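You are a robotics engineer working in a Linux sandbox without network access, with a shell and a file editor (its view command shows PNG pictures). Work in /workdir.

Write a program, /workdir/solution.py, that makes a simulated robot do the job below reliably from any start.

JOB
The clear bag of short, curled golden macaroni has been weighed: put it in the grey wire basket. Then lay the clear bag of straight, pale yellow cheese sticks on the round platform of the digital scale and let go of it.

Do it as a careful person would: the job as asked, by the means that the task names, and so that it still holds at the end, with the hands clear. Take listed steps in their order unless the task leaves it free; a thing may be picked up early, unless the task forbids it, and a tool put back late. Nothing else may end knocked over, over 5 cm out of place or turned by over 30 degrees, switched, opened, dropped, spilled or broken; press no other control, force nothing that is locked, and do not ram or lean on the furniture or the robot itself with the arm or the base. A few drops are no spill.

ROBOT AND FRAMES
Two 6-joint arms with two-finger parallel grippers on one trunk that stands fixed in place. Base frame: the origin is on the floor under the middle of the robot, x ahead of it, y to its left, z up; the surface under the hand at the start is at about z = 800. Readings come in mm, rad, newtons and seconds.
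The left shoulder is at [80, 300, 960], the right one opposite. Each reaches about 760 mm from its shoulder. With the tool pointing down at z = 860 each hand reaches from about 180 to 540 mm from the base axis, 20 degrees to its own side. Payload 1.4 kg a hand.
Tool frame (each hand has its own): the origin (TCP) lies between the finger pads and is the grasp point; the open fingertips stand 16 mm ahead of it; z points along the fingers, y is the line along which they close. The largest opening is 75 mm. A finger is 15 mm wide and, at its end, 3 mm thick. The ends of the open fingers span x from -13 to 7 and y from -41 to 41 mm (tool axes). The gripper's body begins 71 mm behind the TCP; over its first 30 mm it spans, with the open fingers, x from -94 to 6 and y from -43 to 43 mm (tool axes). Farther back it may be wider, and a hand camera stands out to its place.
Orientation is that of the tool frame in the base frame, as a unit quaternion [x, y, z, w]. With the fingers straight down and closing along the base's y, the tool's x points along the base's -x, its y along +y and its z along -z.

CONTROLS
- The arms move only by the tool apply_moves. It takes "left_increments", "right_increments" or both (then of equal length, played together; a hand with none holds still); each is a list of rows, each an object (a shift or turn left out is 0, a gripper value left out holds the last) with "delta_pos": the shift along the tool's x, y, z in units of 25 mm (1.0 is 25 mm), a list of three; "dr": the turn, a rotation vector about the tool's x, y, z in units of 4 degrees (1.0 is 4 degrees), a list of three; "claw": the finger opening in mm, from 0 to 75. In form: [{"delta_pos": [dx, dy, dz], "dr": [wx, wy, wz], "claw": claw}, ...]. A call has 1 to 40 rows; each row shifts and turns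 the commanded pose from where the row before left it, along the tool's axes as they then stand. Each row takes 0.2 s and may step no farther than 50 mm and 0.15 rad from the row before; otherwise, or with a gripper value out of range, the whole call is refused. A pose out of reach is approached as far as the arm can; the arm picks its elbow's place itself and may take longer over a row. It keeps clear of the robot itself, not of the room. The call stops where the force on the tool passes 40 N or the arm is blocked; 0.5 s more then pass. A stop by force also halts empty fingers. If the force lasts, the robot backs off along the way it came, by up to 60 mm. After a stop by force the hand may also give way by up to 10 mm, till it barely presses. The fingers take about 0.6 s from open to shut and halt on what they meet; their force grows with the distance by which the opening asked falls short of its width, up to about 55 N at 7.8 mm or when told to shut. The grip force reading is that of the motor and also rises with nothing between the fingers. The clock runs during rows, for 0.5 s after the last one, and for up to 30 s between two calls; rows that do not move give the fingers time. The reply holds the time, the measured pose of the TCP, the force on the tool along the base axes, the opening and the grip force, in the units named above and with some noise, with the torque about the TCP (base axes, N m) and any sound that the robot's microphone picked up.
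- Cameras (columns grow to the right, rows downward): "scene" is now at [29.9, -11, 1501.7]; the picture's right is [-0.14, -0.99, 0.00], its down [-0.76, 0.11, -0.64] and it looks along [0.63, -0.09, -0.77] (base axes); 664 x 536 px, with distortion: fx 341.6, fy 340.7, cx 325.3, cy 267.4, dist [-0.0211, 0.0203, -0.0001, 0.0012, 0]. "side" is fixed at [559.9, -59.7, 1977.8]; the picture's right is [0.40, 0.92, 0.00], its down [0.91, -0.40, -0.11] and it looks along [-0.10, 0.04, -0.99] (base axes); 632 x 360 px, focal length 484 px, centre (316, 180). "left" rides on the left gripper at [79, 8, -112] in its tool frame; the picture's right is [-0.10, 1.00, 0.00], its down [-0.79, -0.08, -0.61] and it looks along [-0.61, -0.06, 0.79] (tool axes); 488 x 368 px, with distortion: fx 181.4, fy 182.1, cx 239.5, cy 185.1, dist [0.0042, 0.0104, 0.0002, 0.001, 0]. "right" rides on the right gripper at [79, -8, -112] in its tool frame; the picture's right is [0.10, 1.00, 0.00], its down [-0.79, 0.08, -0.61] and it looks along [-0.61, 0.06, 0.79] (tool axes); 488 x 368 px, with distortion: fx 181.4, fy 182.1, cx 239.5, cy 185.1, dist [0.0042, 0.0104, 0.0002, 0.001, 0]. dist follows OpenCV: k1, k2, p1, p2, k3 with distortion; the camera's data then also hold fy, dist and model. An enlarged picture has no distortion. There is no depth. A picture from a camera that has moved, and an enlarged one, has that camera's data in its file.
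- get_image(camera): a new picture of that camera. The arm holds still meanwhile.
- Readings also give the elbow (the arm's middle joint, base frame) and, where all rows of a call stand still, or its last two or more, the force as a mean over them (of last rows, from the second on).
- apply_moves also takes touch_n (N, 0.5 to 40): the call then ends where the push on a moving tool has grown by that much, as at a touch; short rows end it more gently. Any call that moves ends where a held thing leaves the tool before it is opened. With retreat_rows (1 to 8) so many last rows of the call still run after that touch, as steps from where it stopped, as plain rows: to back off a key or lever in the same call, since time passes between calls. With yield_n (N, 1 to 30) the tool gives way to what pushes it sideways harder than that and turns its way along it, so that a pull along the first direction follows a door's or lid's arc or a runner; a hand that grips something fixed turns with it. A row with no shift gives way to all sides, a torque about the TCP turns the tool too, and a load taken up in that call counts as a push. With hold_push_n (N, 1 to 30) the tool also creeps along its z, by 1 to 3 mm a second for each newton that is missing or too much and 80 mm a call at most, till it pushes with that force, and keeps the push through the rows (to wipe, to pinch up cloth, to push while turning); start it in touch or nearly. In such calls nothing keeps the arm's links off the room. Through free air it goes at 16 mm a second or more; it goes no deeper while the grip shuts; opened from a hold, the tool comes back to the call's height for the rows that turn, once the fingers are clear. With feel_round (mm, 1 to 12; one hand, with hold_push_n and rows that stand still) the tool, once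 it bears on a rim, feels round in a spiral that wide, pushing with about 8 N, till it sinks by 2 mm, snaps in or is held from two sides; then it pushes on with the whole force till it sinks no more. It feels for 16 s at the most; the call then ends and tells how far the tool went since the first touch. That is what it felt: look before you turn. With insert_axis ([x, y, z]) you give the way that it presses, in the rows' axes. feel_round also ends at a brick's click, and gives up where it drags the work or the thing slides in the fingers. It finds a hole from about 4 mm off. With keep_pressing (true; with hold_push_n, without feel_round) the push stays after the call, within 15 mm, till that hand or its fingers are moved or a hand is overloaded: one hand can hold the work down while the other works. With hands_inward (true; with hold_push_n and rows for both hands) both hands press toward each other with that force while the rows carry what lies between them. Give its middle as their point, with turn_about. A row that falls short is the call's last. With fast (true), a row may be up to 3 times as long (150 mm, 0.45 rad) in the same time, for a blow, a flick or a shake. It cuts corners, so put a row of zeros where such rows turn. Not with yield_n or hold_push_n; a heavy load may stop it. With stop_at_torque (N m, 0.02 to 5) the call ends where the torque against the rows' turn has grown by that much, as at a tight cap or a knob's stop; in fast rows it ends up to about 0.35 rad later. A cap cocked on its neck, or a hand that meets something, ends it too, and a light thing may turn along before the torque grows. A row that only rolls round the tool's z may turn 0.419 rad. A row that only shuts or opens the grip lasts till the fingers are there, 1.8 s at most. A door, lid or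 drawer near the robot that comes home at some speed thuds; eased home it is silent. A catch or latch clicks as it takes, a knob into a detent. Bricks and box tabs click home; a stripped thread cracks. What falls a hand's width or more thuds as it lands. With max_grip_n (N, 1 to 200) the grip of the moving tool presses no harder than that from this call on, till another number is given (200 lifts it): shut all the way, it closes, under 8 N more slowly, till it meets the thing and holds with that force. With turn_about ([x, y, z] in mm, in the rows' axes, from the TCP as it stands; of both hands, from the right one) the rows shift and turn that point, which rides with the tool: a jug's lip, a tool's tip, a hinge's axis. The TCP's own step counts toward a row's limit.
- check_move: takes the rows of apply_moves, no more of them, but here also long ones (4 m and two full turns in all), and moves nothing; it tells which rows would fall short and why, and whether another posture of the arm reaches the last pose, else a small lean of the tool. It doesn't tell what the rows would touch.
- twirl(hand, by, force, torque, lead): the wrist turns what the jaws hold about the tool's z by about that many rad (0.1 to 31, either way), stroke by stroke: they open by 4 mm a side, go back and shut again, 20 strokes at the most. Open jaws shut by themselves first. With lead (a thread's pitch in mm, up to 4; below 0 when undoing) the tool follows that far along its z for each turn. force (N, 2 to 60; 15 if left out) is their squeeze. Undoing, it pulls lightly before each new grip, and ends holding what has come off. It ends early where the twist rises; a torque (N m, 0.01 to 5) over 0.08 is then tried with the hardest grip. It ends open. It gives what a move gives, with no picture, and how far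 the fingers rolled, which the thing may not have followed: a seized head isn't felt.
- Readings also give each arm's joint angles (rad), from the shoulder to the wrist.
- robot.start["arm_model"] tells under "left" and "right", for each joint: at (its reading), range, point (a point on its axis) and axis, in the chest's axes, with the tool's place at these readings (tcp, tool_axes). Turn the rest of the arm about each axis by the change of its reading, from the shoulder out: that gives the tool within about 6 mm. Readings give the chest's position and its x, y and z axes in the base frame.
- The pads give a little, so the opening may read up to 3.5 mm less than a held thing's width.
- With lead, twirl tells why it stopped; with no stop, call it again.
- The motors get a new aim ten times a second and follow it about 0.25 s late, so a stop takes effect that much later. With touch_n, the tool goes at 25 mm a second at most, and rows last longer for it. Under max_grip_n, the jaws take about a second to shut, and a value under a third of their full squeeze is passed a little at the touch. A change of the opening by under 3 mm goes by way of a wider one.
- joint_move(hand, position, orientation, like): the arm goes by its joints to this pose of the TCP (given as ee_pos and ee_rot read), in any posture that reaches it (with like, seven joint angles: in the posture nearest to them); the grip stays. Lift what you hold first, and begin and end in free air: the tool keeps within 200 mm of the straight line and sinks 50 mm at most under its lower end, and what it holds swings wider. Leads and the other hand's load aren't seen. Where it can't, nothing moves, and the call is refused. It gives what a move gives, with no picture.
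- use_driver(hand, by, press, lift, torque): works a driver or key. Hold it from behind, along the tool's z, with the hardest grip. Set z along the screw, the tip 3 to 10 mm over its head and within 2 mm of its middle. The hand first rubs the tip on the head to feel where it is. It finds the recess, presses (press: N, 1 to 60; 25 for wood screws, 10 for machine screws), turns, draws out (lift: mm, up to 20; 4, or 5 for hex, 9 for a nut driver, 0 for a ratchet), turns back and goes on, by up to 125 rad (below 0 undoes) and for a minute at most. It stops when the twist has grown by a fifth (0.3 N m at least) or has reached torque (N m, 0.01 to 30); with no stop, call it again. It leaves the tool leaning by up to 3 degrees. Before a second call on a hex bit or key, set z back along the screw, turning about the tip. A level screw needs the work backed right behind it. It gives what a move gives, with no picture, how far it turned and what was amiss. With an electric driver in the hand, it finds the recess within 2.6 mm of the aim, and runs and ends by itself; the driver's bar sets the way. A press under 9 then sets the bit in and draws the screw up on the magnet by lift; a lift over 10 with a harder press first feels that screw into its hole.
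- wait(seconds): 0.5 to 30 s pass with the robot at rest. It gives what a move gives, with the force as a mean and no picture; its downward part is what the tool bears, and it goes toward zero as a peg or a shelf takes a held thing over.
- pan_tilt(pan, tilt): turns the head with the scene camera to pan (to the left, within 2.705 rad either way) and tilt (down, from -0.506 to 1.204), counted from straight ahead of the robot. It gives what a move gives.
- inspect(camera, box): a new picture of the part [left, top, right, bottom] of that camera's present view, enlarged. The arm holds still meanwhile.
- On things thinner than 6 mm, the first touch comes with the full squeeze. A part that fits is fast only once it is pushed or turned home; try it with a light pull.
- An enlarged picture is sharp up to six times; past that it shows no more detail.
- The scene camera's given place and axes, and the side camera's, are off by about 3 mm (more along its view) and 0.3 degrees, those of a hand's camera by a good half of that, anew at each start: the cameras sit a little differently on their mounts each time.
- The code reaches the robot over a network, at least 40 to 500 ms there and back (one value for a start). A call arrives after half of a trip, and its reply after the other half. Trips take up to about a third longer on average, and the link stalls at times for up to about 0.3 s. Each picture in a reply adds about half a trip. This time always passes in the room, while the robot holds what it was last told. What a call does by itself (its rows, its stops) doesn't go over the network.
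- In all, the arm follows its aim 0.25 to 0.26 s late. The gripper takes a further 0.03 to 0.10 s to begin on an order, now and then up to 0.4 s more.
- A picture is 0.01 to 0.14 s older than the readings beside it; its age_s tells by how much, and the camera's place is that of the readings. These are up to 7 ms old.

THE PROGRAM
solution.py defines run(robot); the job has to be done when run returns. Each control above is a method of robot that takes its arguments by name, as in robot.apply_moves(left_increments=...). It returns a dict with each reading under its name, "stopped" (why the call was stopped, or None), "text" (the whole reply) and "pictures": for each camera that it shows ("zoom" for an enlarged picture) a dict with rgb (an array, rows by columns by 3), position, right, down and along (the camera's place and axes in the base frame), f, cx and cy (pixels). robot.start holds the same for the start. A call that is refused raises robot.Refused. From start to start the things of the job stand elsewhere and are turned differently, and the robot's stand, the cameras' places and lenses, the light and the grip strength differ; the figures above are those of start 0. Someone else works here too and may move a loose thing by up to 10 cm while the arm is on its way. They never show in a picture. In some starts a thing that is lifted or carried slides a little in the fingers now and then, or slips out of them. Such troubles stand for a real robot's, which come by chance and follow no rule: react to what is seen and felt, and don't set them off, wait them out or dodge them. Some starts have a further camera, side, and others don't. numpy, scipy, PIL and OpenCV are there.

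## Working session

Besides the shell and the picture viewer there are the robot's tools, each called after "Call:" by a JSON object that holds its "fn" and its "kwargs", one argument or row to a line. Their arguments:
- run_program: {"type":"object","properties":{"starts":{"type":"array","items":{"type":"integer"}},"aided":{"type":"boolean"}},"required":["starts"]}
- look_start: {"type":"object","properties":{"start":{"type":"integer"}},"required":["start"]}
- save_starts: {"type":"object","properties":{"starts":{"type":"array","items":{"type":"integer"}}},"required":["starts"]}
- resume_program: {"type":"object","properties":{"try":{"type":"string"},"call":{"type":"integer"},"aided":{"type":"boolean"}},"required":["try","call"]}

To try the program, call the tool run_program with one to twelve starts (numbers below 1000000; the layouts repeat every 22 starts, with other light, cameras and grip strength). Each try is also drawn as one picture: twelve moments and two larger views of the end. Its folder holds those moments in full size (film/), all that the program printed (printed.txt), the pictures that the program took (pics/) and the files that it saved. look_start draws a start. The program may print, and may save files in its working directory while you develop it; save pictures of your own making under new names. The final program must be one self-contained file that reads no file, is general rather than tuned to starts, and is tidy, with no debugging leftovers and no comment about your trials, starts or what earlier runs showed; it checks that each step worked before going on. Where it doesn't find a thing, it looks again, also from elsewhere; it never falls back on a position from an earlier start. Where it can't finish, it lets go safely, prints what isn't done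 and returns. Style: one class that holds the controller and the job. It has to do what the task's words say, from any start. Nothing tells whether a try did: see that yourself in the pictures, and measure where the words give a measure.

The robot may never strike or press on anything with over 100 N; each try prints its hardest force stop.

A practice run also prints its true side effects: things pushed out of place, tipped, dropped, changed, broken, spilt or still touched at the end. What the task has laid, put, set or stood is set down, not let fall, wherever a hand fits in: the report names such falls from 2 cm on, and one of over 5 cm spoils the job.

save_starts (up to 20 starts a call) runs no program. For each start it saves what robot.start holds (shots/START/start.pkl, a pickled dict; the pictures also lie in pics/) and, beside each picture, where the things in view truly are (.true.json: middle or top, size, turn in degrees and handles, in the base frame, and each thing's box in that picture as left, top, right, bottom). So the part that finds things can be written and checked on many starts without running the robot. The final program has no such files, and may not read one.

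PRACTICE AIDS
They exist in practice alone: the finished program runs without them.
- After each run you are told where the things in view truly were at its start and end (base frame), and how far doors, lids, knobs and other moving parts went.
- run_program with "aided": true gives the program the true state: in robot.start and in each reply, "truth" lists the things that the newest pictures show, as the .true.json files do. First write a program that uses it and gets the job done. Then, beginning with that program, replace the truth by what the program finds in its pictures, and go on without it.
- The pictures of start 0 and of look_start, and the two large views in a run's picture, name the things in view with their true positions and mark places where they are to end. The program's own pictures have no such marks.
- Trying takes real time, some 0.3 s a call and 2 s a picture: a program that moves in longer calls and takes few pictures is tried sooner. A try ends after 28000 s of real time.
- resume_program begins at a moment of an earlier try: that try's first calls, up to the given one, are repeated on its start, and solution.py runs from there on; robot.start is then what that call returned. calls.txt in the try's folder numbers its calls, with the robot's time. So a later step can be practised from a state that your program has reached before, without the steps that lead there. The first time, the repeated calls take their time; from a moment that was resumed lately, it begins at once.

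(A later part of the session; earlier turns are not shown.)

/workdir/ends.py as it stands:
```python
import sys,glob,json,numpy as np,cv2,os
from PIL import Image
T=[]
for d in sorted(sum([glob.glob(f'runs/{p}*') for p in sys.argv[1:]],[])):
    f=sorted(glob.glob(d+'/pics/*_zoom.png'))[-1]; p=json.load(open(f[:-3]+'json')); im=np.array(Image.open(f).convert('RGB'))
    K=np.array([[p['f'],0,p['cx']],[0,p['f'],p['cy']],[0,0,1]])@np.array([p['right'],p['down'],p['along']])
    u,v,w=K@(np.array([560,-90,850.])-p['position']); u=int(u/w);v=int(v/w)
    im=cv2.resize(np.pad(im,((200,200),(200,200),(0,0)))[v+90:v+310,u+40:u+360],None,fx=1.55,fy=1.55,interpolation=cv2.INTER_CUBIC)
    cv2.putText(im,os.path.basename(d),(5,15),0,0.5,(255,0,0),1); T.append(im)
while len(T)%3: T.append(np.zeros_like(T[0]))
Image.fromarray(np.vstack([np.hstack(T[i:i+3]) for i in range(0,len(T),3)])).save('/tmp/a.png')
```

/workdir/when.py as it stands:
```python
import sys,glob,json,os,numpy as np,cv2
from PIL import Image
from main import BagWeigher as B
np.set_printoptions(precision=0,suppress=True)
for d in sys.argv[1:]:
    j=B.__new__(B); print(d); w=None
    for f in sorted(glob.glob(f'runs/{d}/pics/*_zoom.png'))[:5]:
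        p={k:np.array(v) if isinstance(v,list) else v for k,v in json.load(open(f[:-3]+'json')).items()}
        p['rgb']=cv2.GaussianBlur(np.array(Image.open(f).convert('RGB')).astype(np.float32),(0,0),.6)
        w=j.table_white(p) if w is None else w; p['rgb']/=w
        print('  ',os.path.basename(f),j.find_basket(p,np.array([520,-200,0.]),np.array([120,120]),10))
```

View /tmp/ends041.png

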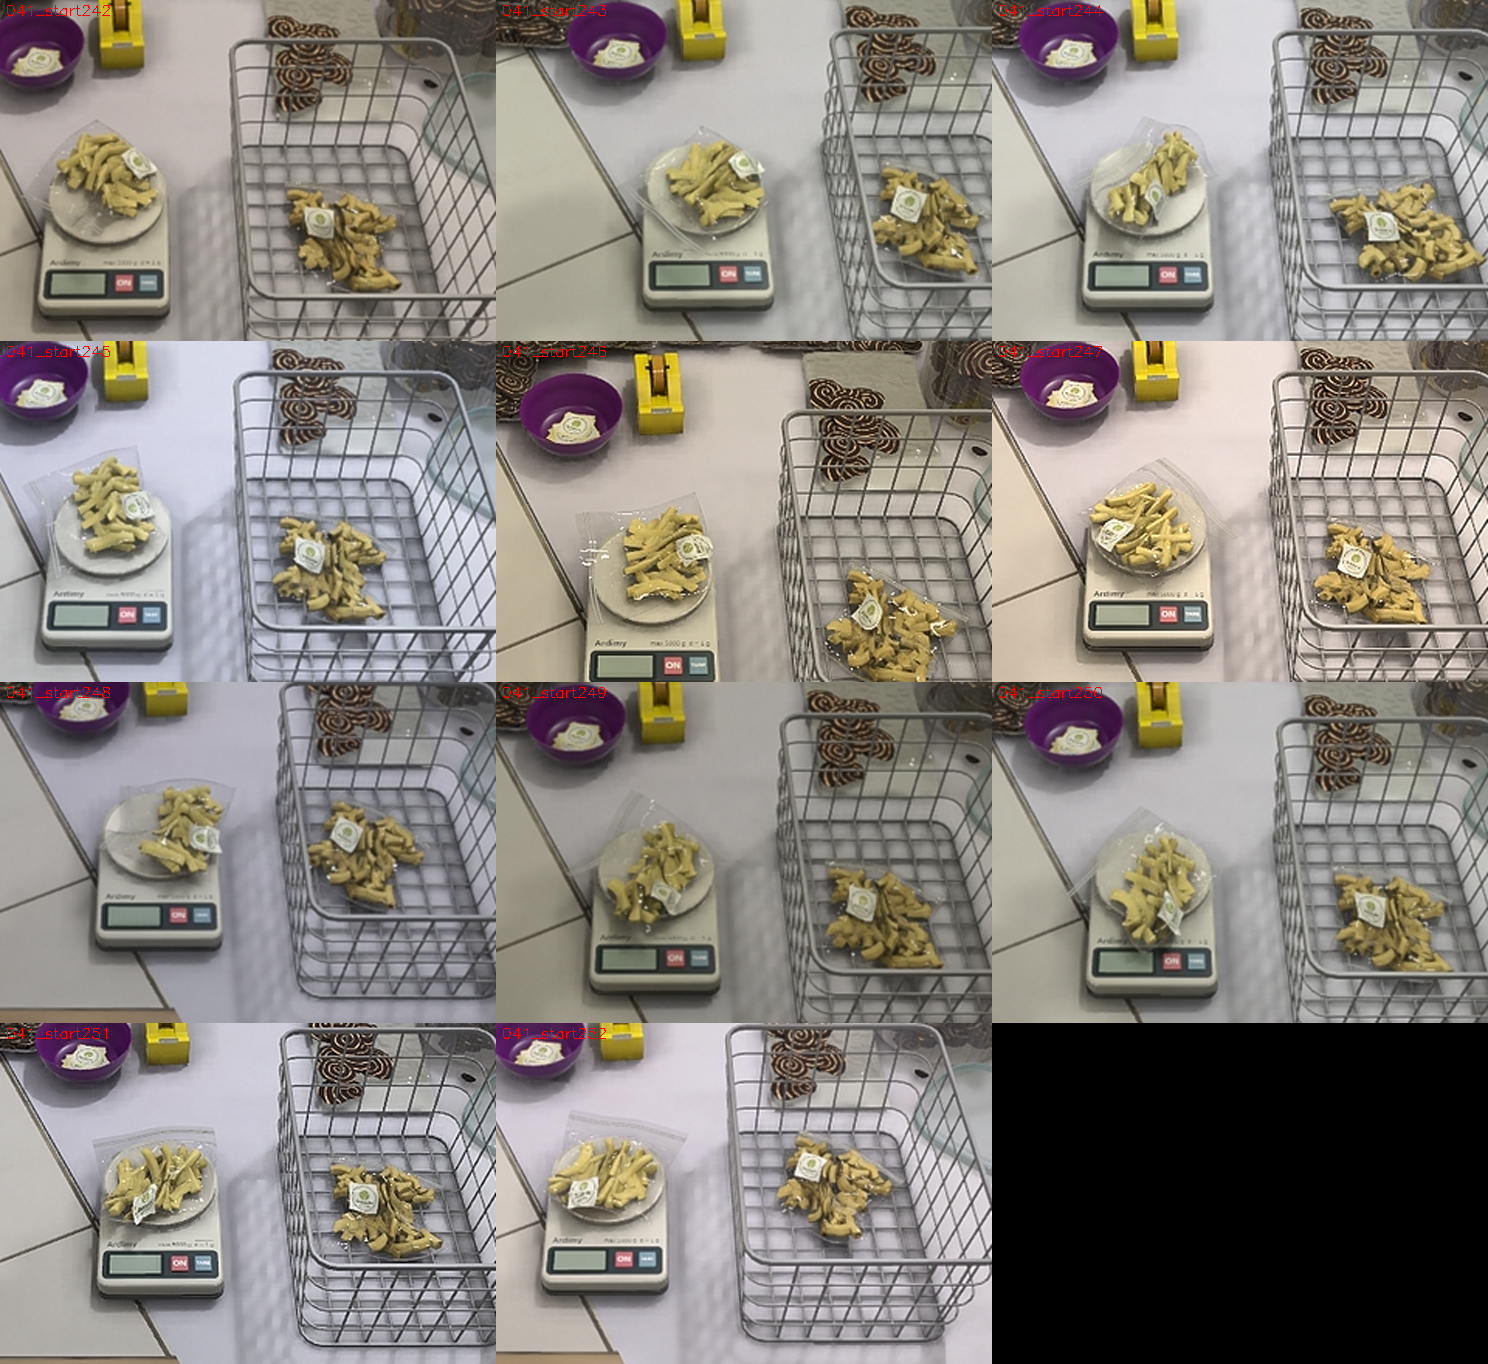

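Call:
{"fn": "run_program", "kwargs": {
  "starts": [253,254,255,256,257,258,259,260,261,262,263],
  "aided": false
}}

```text
start 253: the program ran to its end; ended at 122 s after 83 calls; force stops 0; side effects: none; picture: runs/042_start253/film.png
truly, at the start (base frame, mm): macaroni snack bag middle [565.0, 9.0, 851.0], turned -90.0 degrees; delivery basket middle [510.0, -230.0, 875.0], turned 0.0 degrees; cheese stick bag middle [503.0, 180.0, 813.0], turned 101.0 degrees; round scale platform middle [550.0, 0.0, 831.0], turned -90.0 degrees; tare key middle [450.0, -42.0, 826.0], slid to -0.0 (shut 0.0, open 2.0); power key middle [450.0, -19.0, 826.0], slid to -0.0 (shut 0.0, open 2.0); digital scale middle [520.0, 0.0, 814.0], turned -90.0 degrees; spiral cracker middle [711.0, -215.0, 816.0], turned -80.0 degrees; spiral cracker middle [733.0, -212.0, 823.0], turned 29.0 degrees; see-through lid middle [663.0, -441.0, 806.0], turned -42.0 degrees; spiral cracker middle [758.0, -261.0, 816.0], turned -5.0 degrees; spiral cracker middle [762.0, -235.0, 821.0], turned -20.0 degrees; spiral cracker middle [762.0, -211.0, 816.0], turned 10.0 degrees; spiral cracker middle [786.0, -229.0, 827.0], turned 5.0 degrees; zip bag bundle middle [797.0, -259.0, 806.0], turned -91.0 degrees; spiral cracker middle [771.0, -397.0, 878.0], turned -118.0 degrees
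truly, at the end (base frame, mm): macaroni snack bag middle [513.0, -216.0, 817.0]; delivery basket middle [510.0, -230.0, 875.0], turned 0.0 degrees; cheese stick bag middle [550.0, -3.0, 847.0]; round scale platform middle [550.0, 0.0, 831.0], turned -90.0 degrees; bucket lid middle [572.0, -622.0, 981.0], turned -90.0 degrees; round flowered jar middle [569.0, -618.0, 886.0], turned 110.0 degrees; see-through lid middle [663.0, -441.0, 806.0], turned -42.0 degrees
truly, parts that move: tare key slides from 0 (shut) to 2 (open) mm: -0 at the start, -0 to -0 on the way, -0 at the end; power key slides from 0 (shut) to 2 (open) mm: -0 at the start, -0 to -0 on the way, -0 at the end; tape roll turns from 0 (shut) to 360 (open) degrees: 0 at the start, 0 to 0 on the way, 0 at the end; second bag cabinet drawer slides from 0 (shut) to 455 (open) mm: 0 at the start, 0 to 0 on the way, 0 at the end
Done: the macaroni bag is in the basket and the cheese stick bag lies on the scale.

start 254: the program ran to its end; ended at 218 s after 118 calls; force stops 0; side effects: none; picture: runs/042_start254/film.png
truly, at the start (base frame, mm): macaroni snack bag middle [615.0, 9.0, 851.0], turned -90.0 degrees; delivery basket middle [560.0, -230.0, 875.0], turned 0.0 degrees; cheese stick bag middle [729.0, 280.0, 813.0], turned -93.0 degrees; round scale platform middle [600.0, 0.0, 831.0], turned -90.0 degrees; tare key middle [500.0, -42.0, 826.0], slid to -0.0 (shut 0.0, open 2.0); power key middle [500.0, -19.0, 826.0], slid to -0.0 (shut 0.0, open 2.0); digital scale middle [570.0, 0.0, 814.0], turned -90.0 degrees; see-through lid middle [713.0, -441.0, 806.0], turned -42.0 degrees; round flowered jar middle [619.0, -618.0, 886.0], turned 110.0 degrees
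truly, at the end (base frame, mm): macaroni snack bag middle [608.0, -225.0, 819.0]; delivery basket middle [560.0, -230.0, 875.0], turned 0.0 degrees; cheese stick bag middle [595.0, 14.0, 846.0]; round scale platform middle [601.0, 0.0, 831.0], turned -90.0 degrees; bucket lid middle [622.0, -622.0, 981.0], turned -90.0 degrees; round flowered jar middle [619.0, -618.0, 886.0], turned 110.0 degrees
truly, parts that move: tare key slides from 0 (shut) to 2 (open) mm: -0 at the start, -0 to -0 on the way, -0 at the end; power key slides from 0 (shut) to 2 (open) mm: -0 at the start, -0 to -0 on the way, -0 at the end; tape roll turns from 0 (shut) to 360 (open) degrees: 0 at the start, 0 to 0 on the way, 0 at the end; second bag cabinet drawer slides from 0 (shut) to 455 (open) mm: 0 at the start, 0 to 0 on the way, 0 at the end
Done: the macaroni bag is in the basket and the cheese stick bag lies on the scale.

start 255: the program ran to its end; ended at 162 s after 112 calls; force stops 0; side effects: none; picture: runs/042_start255/film.png
truly, at the start (base frame, mm): macaroni snack bag middle [515.0, 9.0, 851.0], turned -90.0 degrees; delivery basket middle [460.0, -230.0, 875.0], turned 0.0 degrees; cheese stick bag middle [479.0, 164.0, 813.0], turned -119.0 degrees; round scale platform middle [500.0, 0.0, 831.0], turned -90.0 degrees; tare key middle [400.0, -42.0, 826.0], slid to -0.0 (shut 0.0, open 2.0); power key middle [400.0, -19.0, 826.0], slid to -0.0 (shut 0.0, open 2.0); digital scale middle [470.0, 0.0, 814.0], turned -90.0 degrees; spiral cracker middle [661.0, -215.0, 816.0], turned -80.0 degrees; spiral cracker middle [683.0, -212.0, 823.0], turned 29.0 degrees; see-through lid middle [613.0, -441.0, 806.0], turned -42.0 degrees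; spiral cracker middle [708.0, -261.0, 816.0], turned -5.0 degrees; spiral cracker middle [712.0, -235.0, 821.0], turned -20.0 degrees; spiral cracker middle [712.0, -211.0, 816.0], turned 10.0 degrees; spiral cracker middle [736.0, -229.0, 827.0], turned 5.0 degrees; zip bag bundle middle [747.0, -259.0, 806.0], turned -91.0 degrees; spiral cracker middle [755.0, -226.0, 821.0], turned -70.0 degrees
truly, at the end (base frame, mm): macaroni snack bag middle [463.0, -217.0, 817.0]; delivery basket middle [460.0, -230.0, 875.0], turned 0.0 degrees; cheese stick bag middle [505.0, 4.0, 848.0]; round scale platform middle [500.0, 0.0, 831.0], turned -90.0 degrees; bucket lid middle [522.0, -622.0, 981.0], turned -90.0 degrees; round flowered jar middle [519.0, -618.0, 886.0], turned 110.0 degrees; see-through lid middle [613.0, -441.0, 806.0], turned -42.0 degrees; tare key middle [401.0, -42.0, 826.0], slid to -0.0 (shut 0.0, open 2.0); spiral cracker middle [721.0, -397.0, 878.0], turned -118.0 degrees
truly, parts that move: tare key slides from 0 (shut) to 2 (open) mm: -0 at the start, -0 to -0 on the way, -0 at the end; power key slides from 0 (shut) to 2 (open) mm: -0 at the start, -0 to -0 on the way, -0 at the end; second bag cabinet drawer slides from 0 (shut) to 455 (open) mm: 0 at the start, 0 to 0 on the way, 0 at the end; tape roll turns from 0 (shut) to 360 (open) degrees: 0 at the start, 0 to 0 on the way, 0 at the end
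Done: the macaroni bag is in the basket and the cheese stick bag lies on the scale.

start 256: the program ran to its end; ended at 164 s after 114 calls; force stops 0; side effects: none; picture: runs/042_start256/film.png
truly, at the start (base frame, mm): macaroni snack bag middle [565.0, 9.0, 851.0], turned -90.0 degrees; delivery basket middle [510.0, -230.0, 875.0], turned 0.0 degrees; cheese stick bag middle [523.0, 260.0, 813.0], turned 90.0 degrees; round scale platform middle [550.0, 0.0, 831.0], turned -90.0 degrees; tare key middle [450.0, -42.0, 826.0], slid to -0.0 (shut 0.0, open 2.0); power key middle [450.0, -19.0, 826.0], slid to -0.0 (shut 0.0, open 2.0); digital scale middle [520.0, 0.0, 814.0], turned -90.0 degrees; spiral cracker middle [711.0, -215.0, 816.0], turned -80.0 degrees; spiral cracker middle [733.0, -212.0, 823.0], turned 29.0 degrees; see-through lid middle [663.0, -441.0, 806.0], turned -42.0 degrees; spiral cracker middle [758.0, -261.0, 816.0], turned -5.0 degrees; spiral cracker middle [762.0, -235.0, 821.0], turned -20.0 degrees; spiral cracker middle [762.0, -211.0, 816.0], turned 10.0 degrees; spiral cracker middle [786.0, -229.0, 827.0], turned 5.0 degrees; zip bag bundle middle [797.0, -259.0, 806.0], turned -91.0 degrees; spiral cracker middle [771.0, -397.0, 878.0], turned -118.0 degrees
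truly, at the end (base frame, mm): macaroni snack bag middle [493.0, -230.0, 818.0]; delivery basket middle [510.0, -230.0, 875.0], turned 0.0 degrees; cheese stick bag middle [551.0, 9.0, 848.0]; round scale platform middle [551.0, 0.0, 831.0], turned -92.0 degrees; bucket lid middle [572.0, -622.0, 981.0], turned -90.0 degrees; round flowered jar middle [569.0, -618.0, 886.0], turned 110.0 degrees; see-through lid middle [663.0, -441.0, 806.0], turned -42.0 degrees
truly, parts that move: tare key slides from 0 (shut) to 2 (open) mm: -0 at the start, -0 to -0 on the way, -0 at the end; power key slides from 0 (shut) to 2 (open) mm: -0 at the start, -0 to -0 on the way, -0 at the end; tape roll turns from 0 (shut) to 360 (open) degrees: 0 at the start, 0 to 0 on the way, 0 at the end; second bag cabinet drawer slides from 0 (shut) to 455 (open) mm: 0 at the start, 0 to 0 on the way, 0 at the end
Done: the macaroni bag is in the basket and the cheese stick bag lies on the scale.

start 257: the program ran to its end; ended at 180 s after 119 calls; force stops 0; side effects: cheese stick bag was let fall 2 cm into its place; picture: runs/042_start257/film.png
truly, at the start (base frame, mm): macaroni snack bag middle [565.0, 9.0, 851.0], turned -90.0 degrees; delivery basket middle [510.0, -230.0, 875.0], turned 0.0 degrees; cheese stick bag middle [616.0, 194.0, 813.0], turned 96.0 degrees; round scale platform middle [550.0, 0.0, 831.0], turned -90.0 degrees; tare key middle [450.0, -42.0, 826.0], slid to -0.0 (shut 0.0, open 2.0); power key middle [450.0, -19.0, 826.0], slid to -0.0 (shut 0.0, open 2.0); digital scale middle [520.0, 0.0, 814.0], turned -90.0 degrees; spiral cracker middle [711.0, -215.0, 816.0], turned -80.0 degrees; spiral cracker middle [733.0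, -212.0, 823.0], turned 29.0 degrees; see-through lid middle [663.0, -441.0, 806.0], turned -42.0 degrees; spiral cracker middle [758.0, -261.0, 816.0], turned -5.0 degrees; spiral cracker middle [762.0, -235.0, 821.0], turned -20.0 degrees; spiral cracker middle [762.0, -211.0, 816.0], turned 10.0 degrees; spiral cracker middle [786.0, -229.0, 827.0], turned 5.0 degrees; zip bag bundle middle [797.0, -259.0, 806.0], turned -91.0 degrees; spiral cracker middle [771.0, -397.0, 878.0], turned -118.0 degrees
truly, at the end (base frame, mm): macaroni snack bag middle [503.0, -248.0, 819.0]; delivery basket middle [510.0, -230.0, 875.0], turned 0.0 degrees; cheese stick bag middle [549.0, -23.0, 848.0]; round scale platform middle [552.0, 0.0, 831.0], turned -90.0 degrees; bucket lid middle [572.0, -622.0, 981.0], turned -90.0 degrees; round flowered jar middle [569.0, -618.0, 886.0], turned 110.0 degrees; see-through lid middle [663.0, -441.0, 806.0], turned -42.0 degrees
truly, parts that move: tare key slides from 0 (shut) to 2 (open) mm: -0 at the start, -0 to -0 on the way, -0 at the end; power key slides from 0 (shut) to 2 (open) mm: -0 at the start, -0 to -0 on the way, -0 at the end; tape roll turns from 0 (shut) to 360 (open) degrees: 0 at the start, 0 to 0 on the way, 0 at the end; second bag cabinet drawer slides from 0 (shut) to 455 (open) mm: 0 at the start, 0 to 0 on the way, 0 at the end
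Done: the macaroni bag is in the basket and the cheese stick bag lies on the scale.

start 258: the program ran to its end; ended at 146 s after 81 calls; force stops 0; side effects: none; picture: runs/042_start258/film.png
truly, at the start (base frame, mm): macaroni snack bag middle [615.0, 9.0, 851.0], turned -90.0 degrees; delivery basket middle [560.0, -230.0, 875.0], turned 0.0 degrees; cheese stick bag middle [498.0, 231.0, 813.0], turned 83.0 degrees; round scale platform middle [600.0, 0.0, 831.0], turned -90.0 degrees; tare key middle [500.0, -42.0, 826.0], slid to -0.0 (shut 0.0, open 2.0); power key middle [500.0, -19.0, 826.0], slid to -0.0 (shut 0.0, open 2.0); digital scale middle [570.0, 0.0, 814.0], turned -90.0 degrees; see-through lid middle [713.0, -441.0, 806.0], turned -42.0 degrees; round flowered jar middle [619.0, -618.0, 886.0], turned 110.0 degrees
truly, at the end (base frame, mm): macaroni snack bag middle [591.0, -225.0, 818.0]; delivery basket middle [560.0, -230.0, 875.0], turned 0.0 degrees; cheese stick bag middle [606.0, 5.0, 849.0]; round scale platform middle [600.0, 1.0, 831.0], turned -89.0 degrees; bucket lid middle [622.0, -622.0, 981.0], turned -90.0 degrees; round flowered jar middle [619.0, -618.0, 886.0], turned 110.0 degrees
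truly, parts that move: tare key slides from 0 (shut) to 2 (open) mm: -0 at the start, -0 to -0 on the way, -0 at the end; power key slides from 0 (shut) to 2 (open) mm: -0 at the start, -0 to -0 on the way, -0 at the end; tape roll turns from 0 (shut) to 360 (open) degrees: 0 at the start, 0 to 0 on the way, 0 at the end; second bag cabinet drawer slides from 0 (shut) to 455 (open) mm: 0 at the start, 0 to 0 on the way, 0 at the end
Done: the macaroni bag is in the basket and the cheese stick bag lies on the scale.

start 259: the program ran to its end; ended at 177 s after 120 calls; force stops 0; side effects: none; picture: runs/042_start259/film.png
truly, at the start (base frame, mm): macaroni snack bag middle [565.0, 9.0, 851.0], turned -90.0 degrees; delivery basket middle [510.0, -230.0, 875.0], turned 0.0 degrees; cheese stick bag middle [604.0, 267.0, 813.0], turned 147.0 degrees; round scale platform middle [550.0, 0.0, 831.0], turned -90.0 degrees; tare key middle [450.0, -42.0, 826.0], slid to -0.0 (shut 0.0, open 2.0); power key middle [450.0, -19.0, 826.0], slid to -0.0 (shut 0.0, open 2.0); digital scale middle [520.0, 0.0, 814.0], turned -90.0 degrees; spiral cracker middle [711.0, -215.0, 816.0], turned -80.0 degrees; spiral cracker middle [733.0, -212.0, 823.0], turned 29.0 degrees; see-through lid middle [663.0, -441.0, 806.0], turned -42.0 degrees; spiral cracker middle [758.0, -261.0, 816.0], turned -5.0 degrees; spiral cracker middle [762.0, -235.0, 821.0], turned -20.0 degrees; spiral cracker middle [762.0, -211.0, 816.0], turned 10.0 degrees; spiral cracker middle [786.0, -229.0, 827.0], turned 5.0 degrees; zip bag bundle middle [797.0, -259.0, 806.0], turned -91.0 degrees; spiral cracker middle [771.0, -397.0, 878.0], turned -118.0 degrees
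truly, at the end (base frame, mm): macaroni snack bag middle [517.0, -225.0, 817.0]; delivery basket middle [510.0, -230.0, 875.0], turned 0.0 degrees; cheese stick bag middle [557.0, 7.0, 846.0]; round scale platform middle [552.0, 0.0, 831.0], turned -91.0 degrees; bucket lid middle [572.0, -622.0, 981.0], turned -90.0 degrees; round flowered jar middle [569.0, -618.0, 886.0], turned 110.0 degrees; see-through lid middle [663.0, -441.0, 806.0], turned -42.0 degrees
truly, parts that move: tare key slides from 0 (shut) to 2 (open) mm: -0 at the start, -0 to -0 on the way, -0 at the end; power key slides from 0 (shut) to 2 (open) mm: -0 at the start, -0 to -0 on the way, -0 at the end; tape roll turns from 0 (shut) to 360 (open) degrees: 0 at the start, 0 to 0 on the way, 0 at the end; second bag cabinet drawer slides from 0 (shut) to 455 (open) mm: 0 at the start, 0 to 0 on the way, 0 at the end
Done: the macaroni bag is in the basket and the cheese stick bag lies on the scale.

start 260: the program ran to its end; ended at 130 s after 84 calls; force stops 0; side effects: none; picture: runs/042_start260/film.png
truly, at the start (base frame, mm): macaroni snack bag middle [565.0, 9.0, 851.0], turned -90.0 degrees; delivery basket middle [461.0, -189.0, 875.0], turned -178.0 degrees; cheese stick bag middle [599.0, 168.0, 813.0], turned -87.0 degrees; round scale platform middle [550.0, 0.0, 831.0], turned -90.0 degrees; tare key middle [450.0, -42.0, 826.0], slid to -0.0 (shut 0.0, open 2.0); power key middle [450.0, -19.0, 826.0], slid to -0.0 (shut 0.0, open 2.0); digital scale middle [520.0, 0.0, 814.0], turned -90.0 degrees; spiral cracker middle [711.0, -215.0, 816.0], turned -80.0 degrees; spiral cracker middle [733.0, -212.0, 823.0], turned 29.0 degrees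; see-through lid middle [663.0, -441.0, 806.0], turned -42.0 degrees; spiral cracker middle [758.0, -261.0, 816.0], turned -5.0 degrees; spiral cracker middle [762.0, -235.0, 821.0], turned -20.0 degrees; spiral cracker middle [762.0, -211.0, 816.0], turned 10.0 degrees; spiral cracker middle [786.0, -229.0, 827.0], turned 5.0 degrees; zip bag bundle middle [797.0, -259.0, 806.0], turned -91.0 degrees; spiral cracker middle [771.0, -397.0, 878.0], turned -118.0 degrees
truly, at the end (base frame, mm): macaroni snack bag middle [455.0, -189.0, 818.0]; delivery basket middle [461.0, -189.0, 875.0], turned -178.0 degrees; cheese stick bag middle [536.0, 7.0, 850.0]; round scale platform middle [550.0, 0.0, 831.0], turned -89.0 degrees; bucket lid middle [572.0, -622.0, 981.0], turned -90.0 degrees; round flowered jar middle [569.0, -618.0, 886.0], turned 110.0 degrees; see-through lid middle [663.0, -441.0, 806.0], turned -42.0 degrees
truly, parts that move: tare key slides from 0 (shut) to 2 (open) mm: -0 at the start, -0 to -0 on the way, -0 at the end; power key slides from 0 (shut) to 2 (open) mm: -0 at the start, -0 to -0 on the way, -0 at the end; tape roll turns from 0 (shut) to 360 (open) degrees: 0 at the start, 0 to 0 on the way, 0 at the end; second bag cabinet drawer slides from 0 (shut) to 455 (open) mm: 0 at the start, 0 to 0 on the way, 0 at the end
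Done: the macaroni bag is in the basket and the cheese stick bag lies on the scale.

start 261: the program ran to its end; ended at 137 s after 89 calls; force stops 0; side effects: none; picture: runs/042_start261/film.png
truly, at the start (base frame, mm): macaroni snack bag middle [565.0, 9.0, 851.0], turned -90.0 degrees; delivery basket middle [510.0, -230.0, 875.0], turned 0.0 degrees; cheese stick bag middle [660.0, 322.0, 813.0], turned -3.0 degrees; round scale platform middle [550.0, 0.0, 831.0], turned -90.0 degrees; tare key middle [450.0, -42.0, 826.0], slid to -0.0 (shut 0.0, open 2.0); power key middle [450.0, -19.0, 826.0], slid to -0.0 (shut 0.0, open 2.0); digital scale middle [520.0, 0.0, 814.0], turned -90.0 degrees; spiral cracker middle [711.0, -215.0, 816.0], turned -80.0 degrees; spiral cracker middle [733.0, -212.0, 823.0], turned 29.0 degrees; see-through lid middle [663.0, -441.0, 806.0], turned -42.0 degrees; spiral cracker middle [758.0, -261.0, 816.0], turned -5.0 degrees; spiral cracker middle [762.0, -235.0, 821.0], turned -20.0 degrees; spiral cracker middle [762.0, -211.0, 816.0], turned 10.0 degrees; spiral cracker middle [786.0, -229.0, 827.0], turned 5.0 degrees; zip bag bundle middle [797.0, -259.0, 806.0], turned -91.0 degrees; spiral cracker middle [771.0, -397.0, 878.0], turned -118.0 degrees
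truly, at the end (base frame, mm): macaroni snack bag middle [467.0, -169.0, 817.0]; delivery basket middle [471.0, -177.0, 875.0], turned 0.0 degrees; cheese stick bag middle [542.0, -3.0, 846.0]; round scale platform middle [551.0, -1.0, 831.0], turned -91.0 degrees; bucket lid middle [572.0, -622.0, 981.0], turned -90.0 degrees; round flowered jar middle [569.0, -618.0, 886.0], turned 110.0 degrees; see-through lid middle [663.0, -441.0, 806.0], turned -42.0 degrees
truly, parts that move: tare key slides from 0 (shut) to 2 (open) mm: -0 at the start, -0 to -0 on the way, -0 at the end; power key slides from 0 (shut) to 2 (open) mm: -0 at the start, -0 to -0 on the way, -0 at the end; tape roll turns from 0 (shut) to 360 (open) degrees: 0 at the start, 0 to 0 on the way, 0 at the end; second bag cabinet drawer slides from 0 (shut) to 455 (open) mm: 0 at the start, 0 to 0 on the way, 0 at the end
Done: the macaroni bag is in the basket and the cheese stick bag lies on the scale.

start 262: the program ran to its end; ended at 171 s after 116 calls; force stops 0; side effects: none; picture: runs/042_start262/film.png
truly, at the start (base frame, mm): macaroni snack bag middle [515.0, 59.0, 851.0], turned -90.0 degrees; delivery basket middle [460.0, -180.0, 875.0], turned 0.0 degrees; cheese stick bag middle [499.0, 268.0, 813.0], turned 103.0 degrees; round scale platform middle [500.0, 50.0, 831.0], turned -90.0 degrees; round flowered jar middle [519.0, -568.0, 886.0], turned 110.0 degrees; bucket lid middle [522.0, -572.0, 981.0], turned -90.0 degrees; see-through lid middle [613.0, -391.0, 806.0], turned -42.0 degrees; digital scale middle [470.0, 50.0, 814.0], turned -90.0 degrees; power key middle [400.0, 31.0, 826.0], slid to -0.0 (shut 0.0, open 2.0); tare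 key middle [400.0, 8.0, 826.0], slid to -0.0 (shut 0.0, open 2.0); cracker crumb middle [695.0, -326.0, 803.0], turned -90.0 degrees; spiral cracker middle [721.0, -347.0, 878.0], turned -118.0 degrees; spiral cracker middle [728.0, -375.0, 870.0], turned -113.0 degrees; spiral cracker middle [734.0, -362.0, 899.0], turned -104.0 degrees; spiral cracker middle [737.0, -373.0, 844.0], turned 129.0 degrees; snack label middle [715.0, 147.0, 809.0], turned -80.0 degrees
truly, at the end (base frame, mm): macaroni snack bag middle [456.0, -127.0, 818.0]; delivery basket middle [469.0, -121.0, 875.0], turned -1.0 degrees; cheese stick bag middle [492.0, 75.0, 846.0]; round scale platform middle [501.0, 52.0, 831.0], turned -90.0 degrees; bucket lid middle [522.0, -572.0, 981.0], turned -90.0 degrees; round flowered jar middle [519.0, -568.0, 886.0], turned 110.0 degrees; see-through lid middle [613.0, -391.0, 806.0], turned -42.0 degrees
truly, parts that move: power key slides from 0 (shut) to 2 (open) mm: -0 at the start, -0 to -0 on the way, -0 at the end; tare key slides from 0 (shut) to 2 (open) mm: -0 at the start, -0 to -0 on the way, -0 at the end; tape roll turns from 0 (shut) to 360 (open) degrees: 0 at the start, 0 to 0 on the way, 0 at the end
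Done: the macaroni bag is in the basket and the cheese stick bag lies on the scale.

start 263: the program ran to its end; ended at 189 s after 119 calls; force stops 0; side effects: none; picture: runs/042_start263/film.png
truly, at the start (base frame, mm): macaroni snack bag middle [515.0, -41.0, 851.0], turned -90.0 degrees; delivery basket middle [460.0, -280.0, 875.0], turned 0.0 degrees; cheese stick bag middle [499.0, 179.0, 813.0], turned 118.0 degrees; round scale platform middle [500.0, -50.0, 831.0], turned -90.0 degrees; tare key middle [400.0, -92.0, 826.0], slid to -0.0 (shut 0.0, open 2.0); power key middle [400.0, -69.0, 826.0], slid to -0.0 (shut 0.0, open 2.0); digital scale middle [470.0, -50.0, 814.0], turned -90.0 degrees; spiral cracker middle [661.0, -265.0, 816.0], turned -80.0 degrees; spiral cracker middle [683.0, -262.0, 823.0], turned 29.0 degrees; see-through lid middle [613.0, -491.0, 806.0], turned -42.0 degrees; spiral cracker middle [708.0, -311.0, 816.0], turned -5.0 degrees; spiral cracker middle [712.0, -285.0, 821.0], turned -20.0 degrees; spiral cracker middle [712.0, -261.0, 816.0], turned 10.0 degrees; spiral cracker middle [736.0, -279.0, 827.0], turned 5.0 degrees; spiral cracker middle [721.0, -447.0, 878.0], turned -118.0 degrees; zip bag bundle middle [747.0, -309.0, 806.0], turned -91.0 degrees
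truly, at the end (base frame, mm): macaroni snack bag middle [456.0, -269.0, 817.0]; delivery basket middle [460.0, -280.0, 875.0], turned 0.0 degrees; cheese stick bag middle [501.0, -53.0, 846.0]; round scale platform middle [500.0, -49.0, 831.0], turned -81.0 degrees; bucket lid middle [522.0, -672.0, 981.0], turned -90.0 degrees; round flowered jar middle [519.0, -668.0, 886.0], turned 110.0 degrees; see-through lid middle [613.0, -491.0, 806.0], turned -42.0 degrees; tare key middle [400.0, -92.0, 826.0], slid to -0.0 (shut 0.0, open 2.0); power key middle [400.0, -69.0, 826.0], slid to -0.0 (shut 0.0, open 2.0)
truly, parts that move: tare key slides from 0 (shut) to 2 (open) mm: -0 at the start, -0 to -0 on the way, -0 at the end; power key slides from 0 (shut) to 2 (open) mm: -0 at the start, -0 to -0 on the way, -0 at the end; tape roll turns from 0 (shut) to 360 (open) degrees: 0 at the start, 0 to 0 on the way, 0 at the end; second bag cabinet drawer slides from 0 (shut) to 455 (open) mm: 0 at the start, 0 to 0 on the way, 0 at the end
Done: the macaroni bag is in the basket and the cheese stick bag lies on the scale.
```

```bash
cd /workdir && python ends.py 042 && cp /tmp/a.png /tmp/ends042.png; python when.py 042_start261 042_start262; for d in runs/041_* runs/042_*; do python - <<E
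L=[l.split() for l in open('$d/calls.txt')]
s=''.join({'apply_moves':'m','inspect':'I','get_image':'g','pan_tilt':'P'}[l[3]] for l in L)
print('$d'[5:],'releases',s.count('gmgmgmg'),'gets',s.count('g')-1,'pans',s.count('P')-1,'slip' if 'slipped' in open('$d/printed.txt').read() else '')
E
done; cmp solution.py runs/042_start263/solution.py && echo same; grep -nE "open\(|truth|pickle|start[0-9]" solution.py; python -m pyflakes solution.py 2>&1 | head
```

```text
042_start261
   011_zoom.png [ 504. -228.    0.]
   015_zoom.png None
   017_zoom.png [ 464. -174.    0.]
   021_zoom.png [ 466. -174.    0.]
   042_zoom.png [ 464. -174.    0.]
042_start262
   011_zoom.png [ 454. -176.    0.]
   015_zoom.png None
   017_zoom.png [ 462. -118.    0.]
   021_zoom.png [ 462. -118.    0.]
   058_zoom.png [ 462. -116.    0.]
041_start242 releases 3 gets 12 pans 0 
041_start243 releases 2 gets 8 pans 0 
041_start244 releases 3 gets 12 pans 0 
041_start245 releases 3 gets 12 pans 0 
041_start246 releases 3 gets 12 pans 0 
041_start247 releases 2 gets 8 pans 0 
041_start248 releases 2 gets 8 pans 0 
041_start249 releases 2 gets 11 pans 0 
041_start250 releases 2 gets 8 pans 0 
041_start251 releases 3 gets 12 pans 0 
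041_start252 releases 2 gets 8 pans 0 
042_start253 releases 2 gets 8 pans 0 
042_start254 releases 3 gets 12 pans 0 
042_start255 releases 3 gets 12 pans 0 
042_start256 releases 3 gets 12 pans 0 
042_start257 releases 3 gets 12 pans 0 
042_start258 releases 2 gets 8 pans 0 
042_start259 releases 3 gets 12 pans 0 
042_start260 releases 2 gets 8 pans 0 
042_start261 releases 2 gets 8 pans 0 
042_start262 releases 3 gets 12 pans 0 
042_start263 releases 3 gets 12 pans 0 
same
python3.13: No module named pyflakes
```

View /tmp/ends042.png

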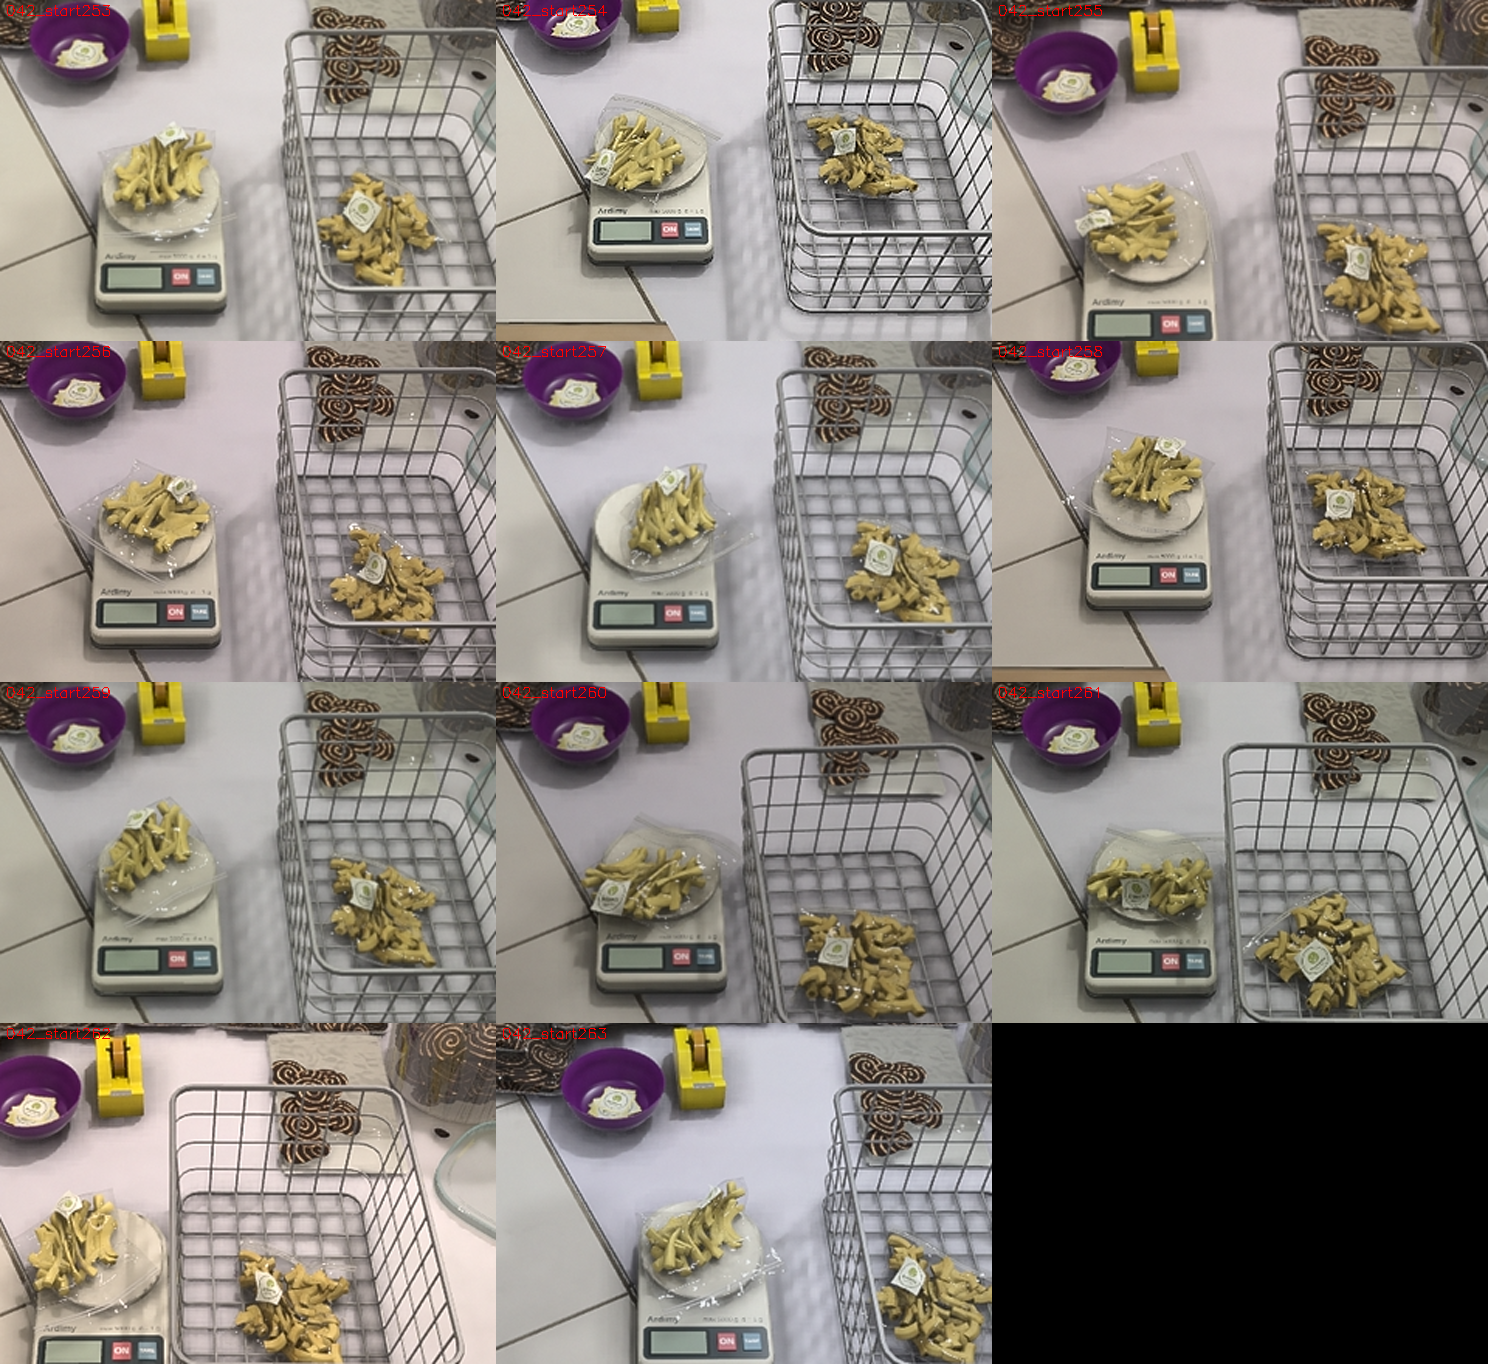

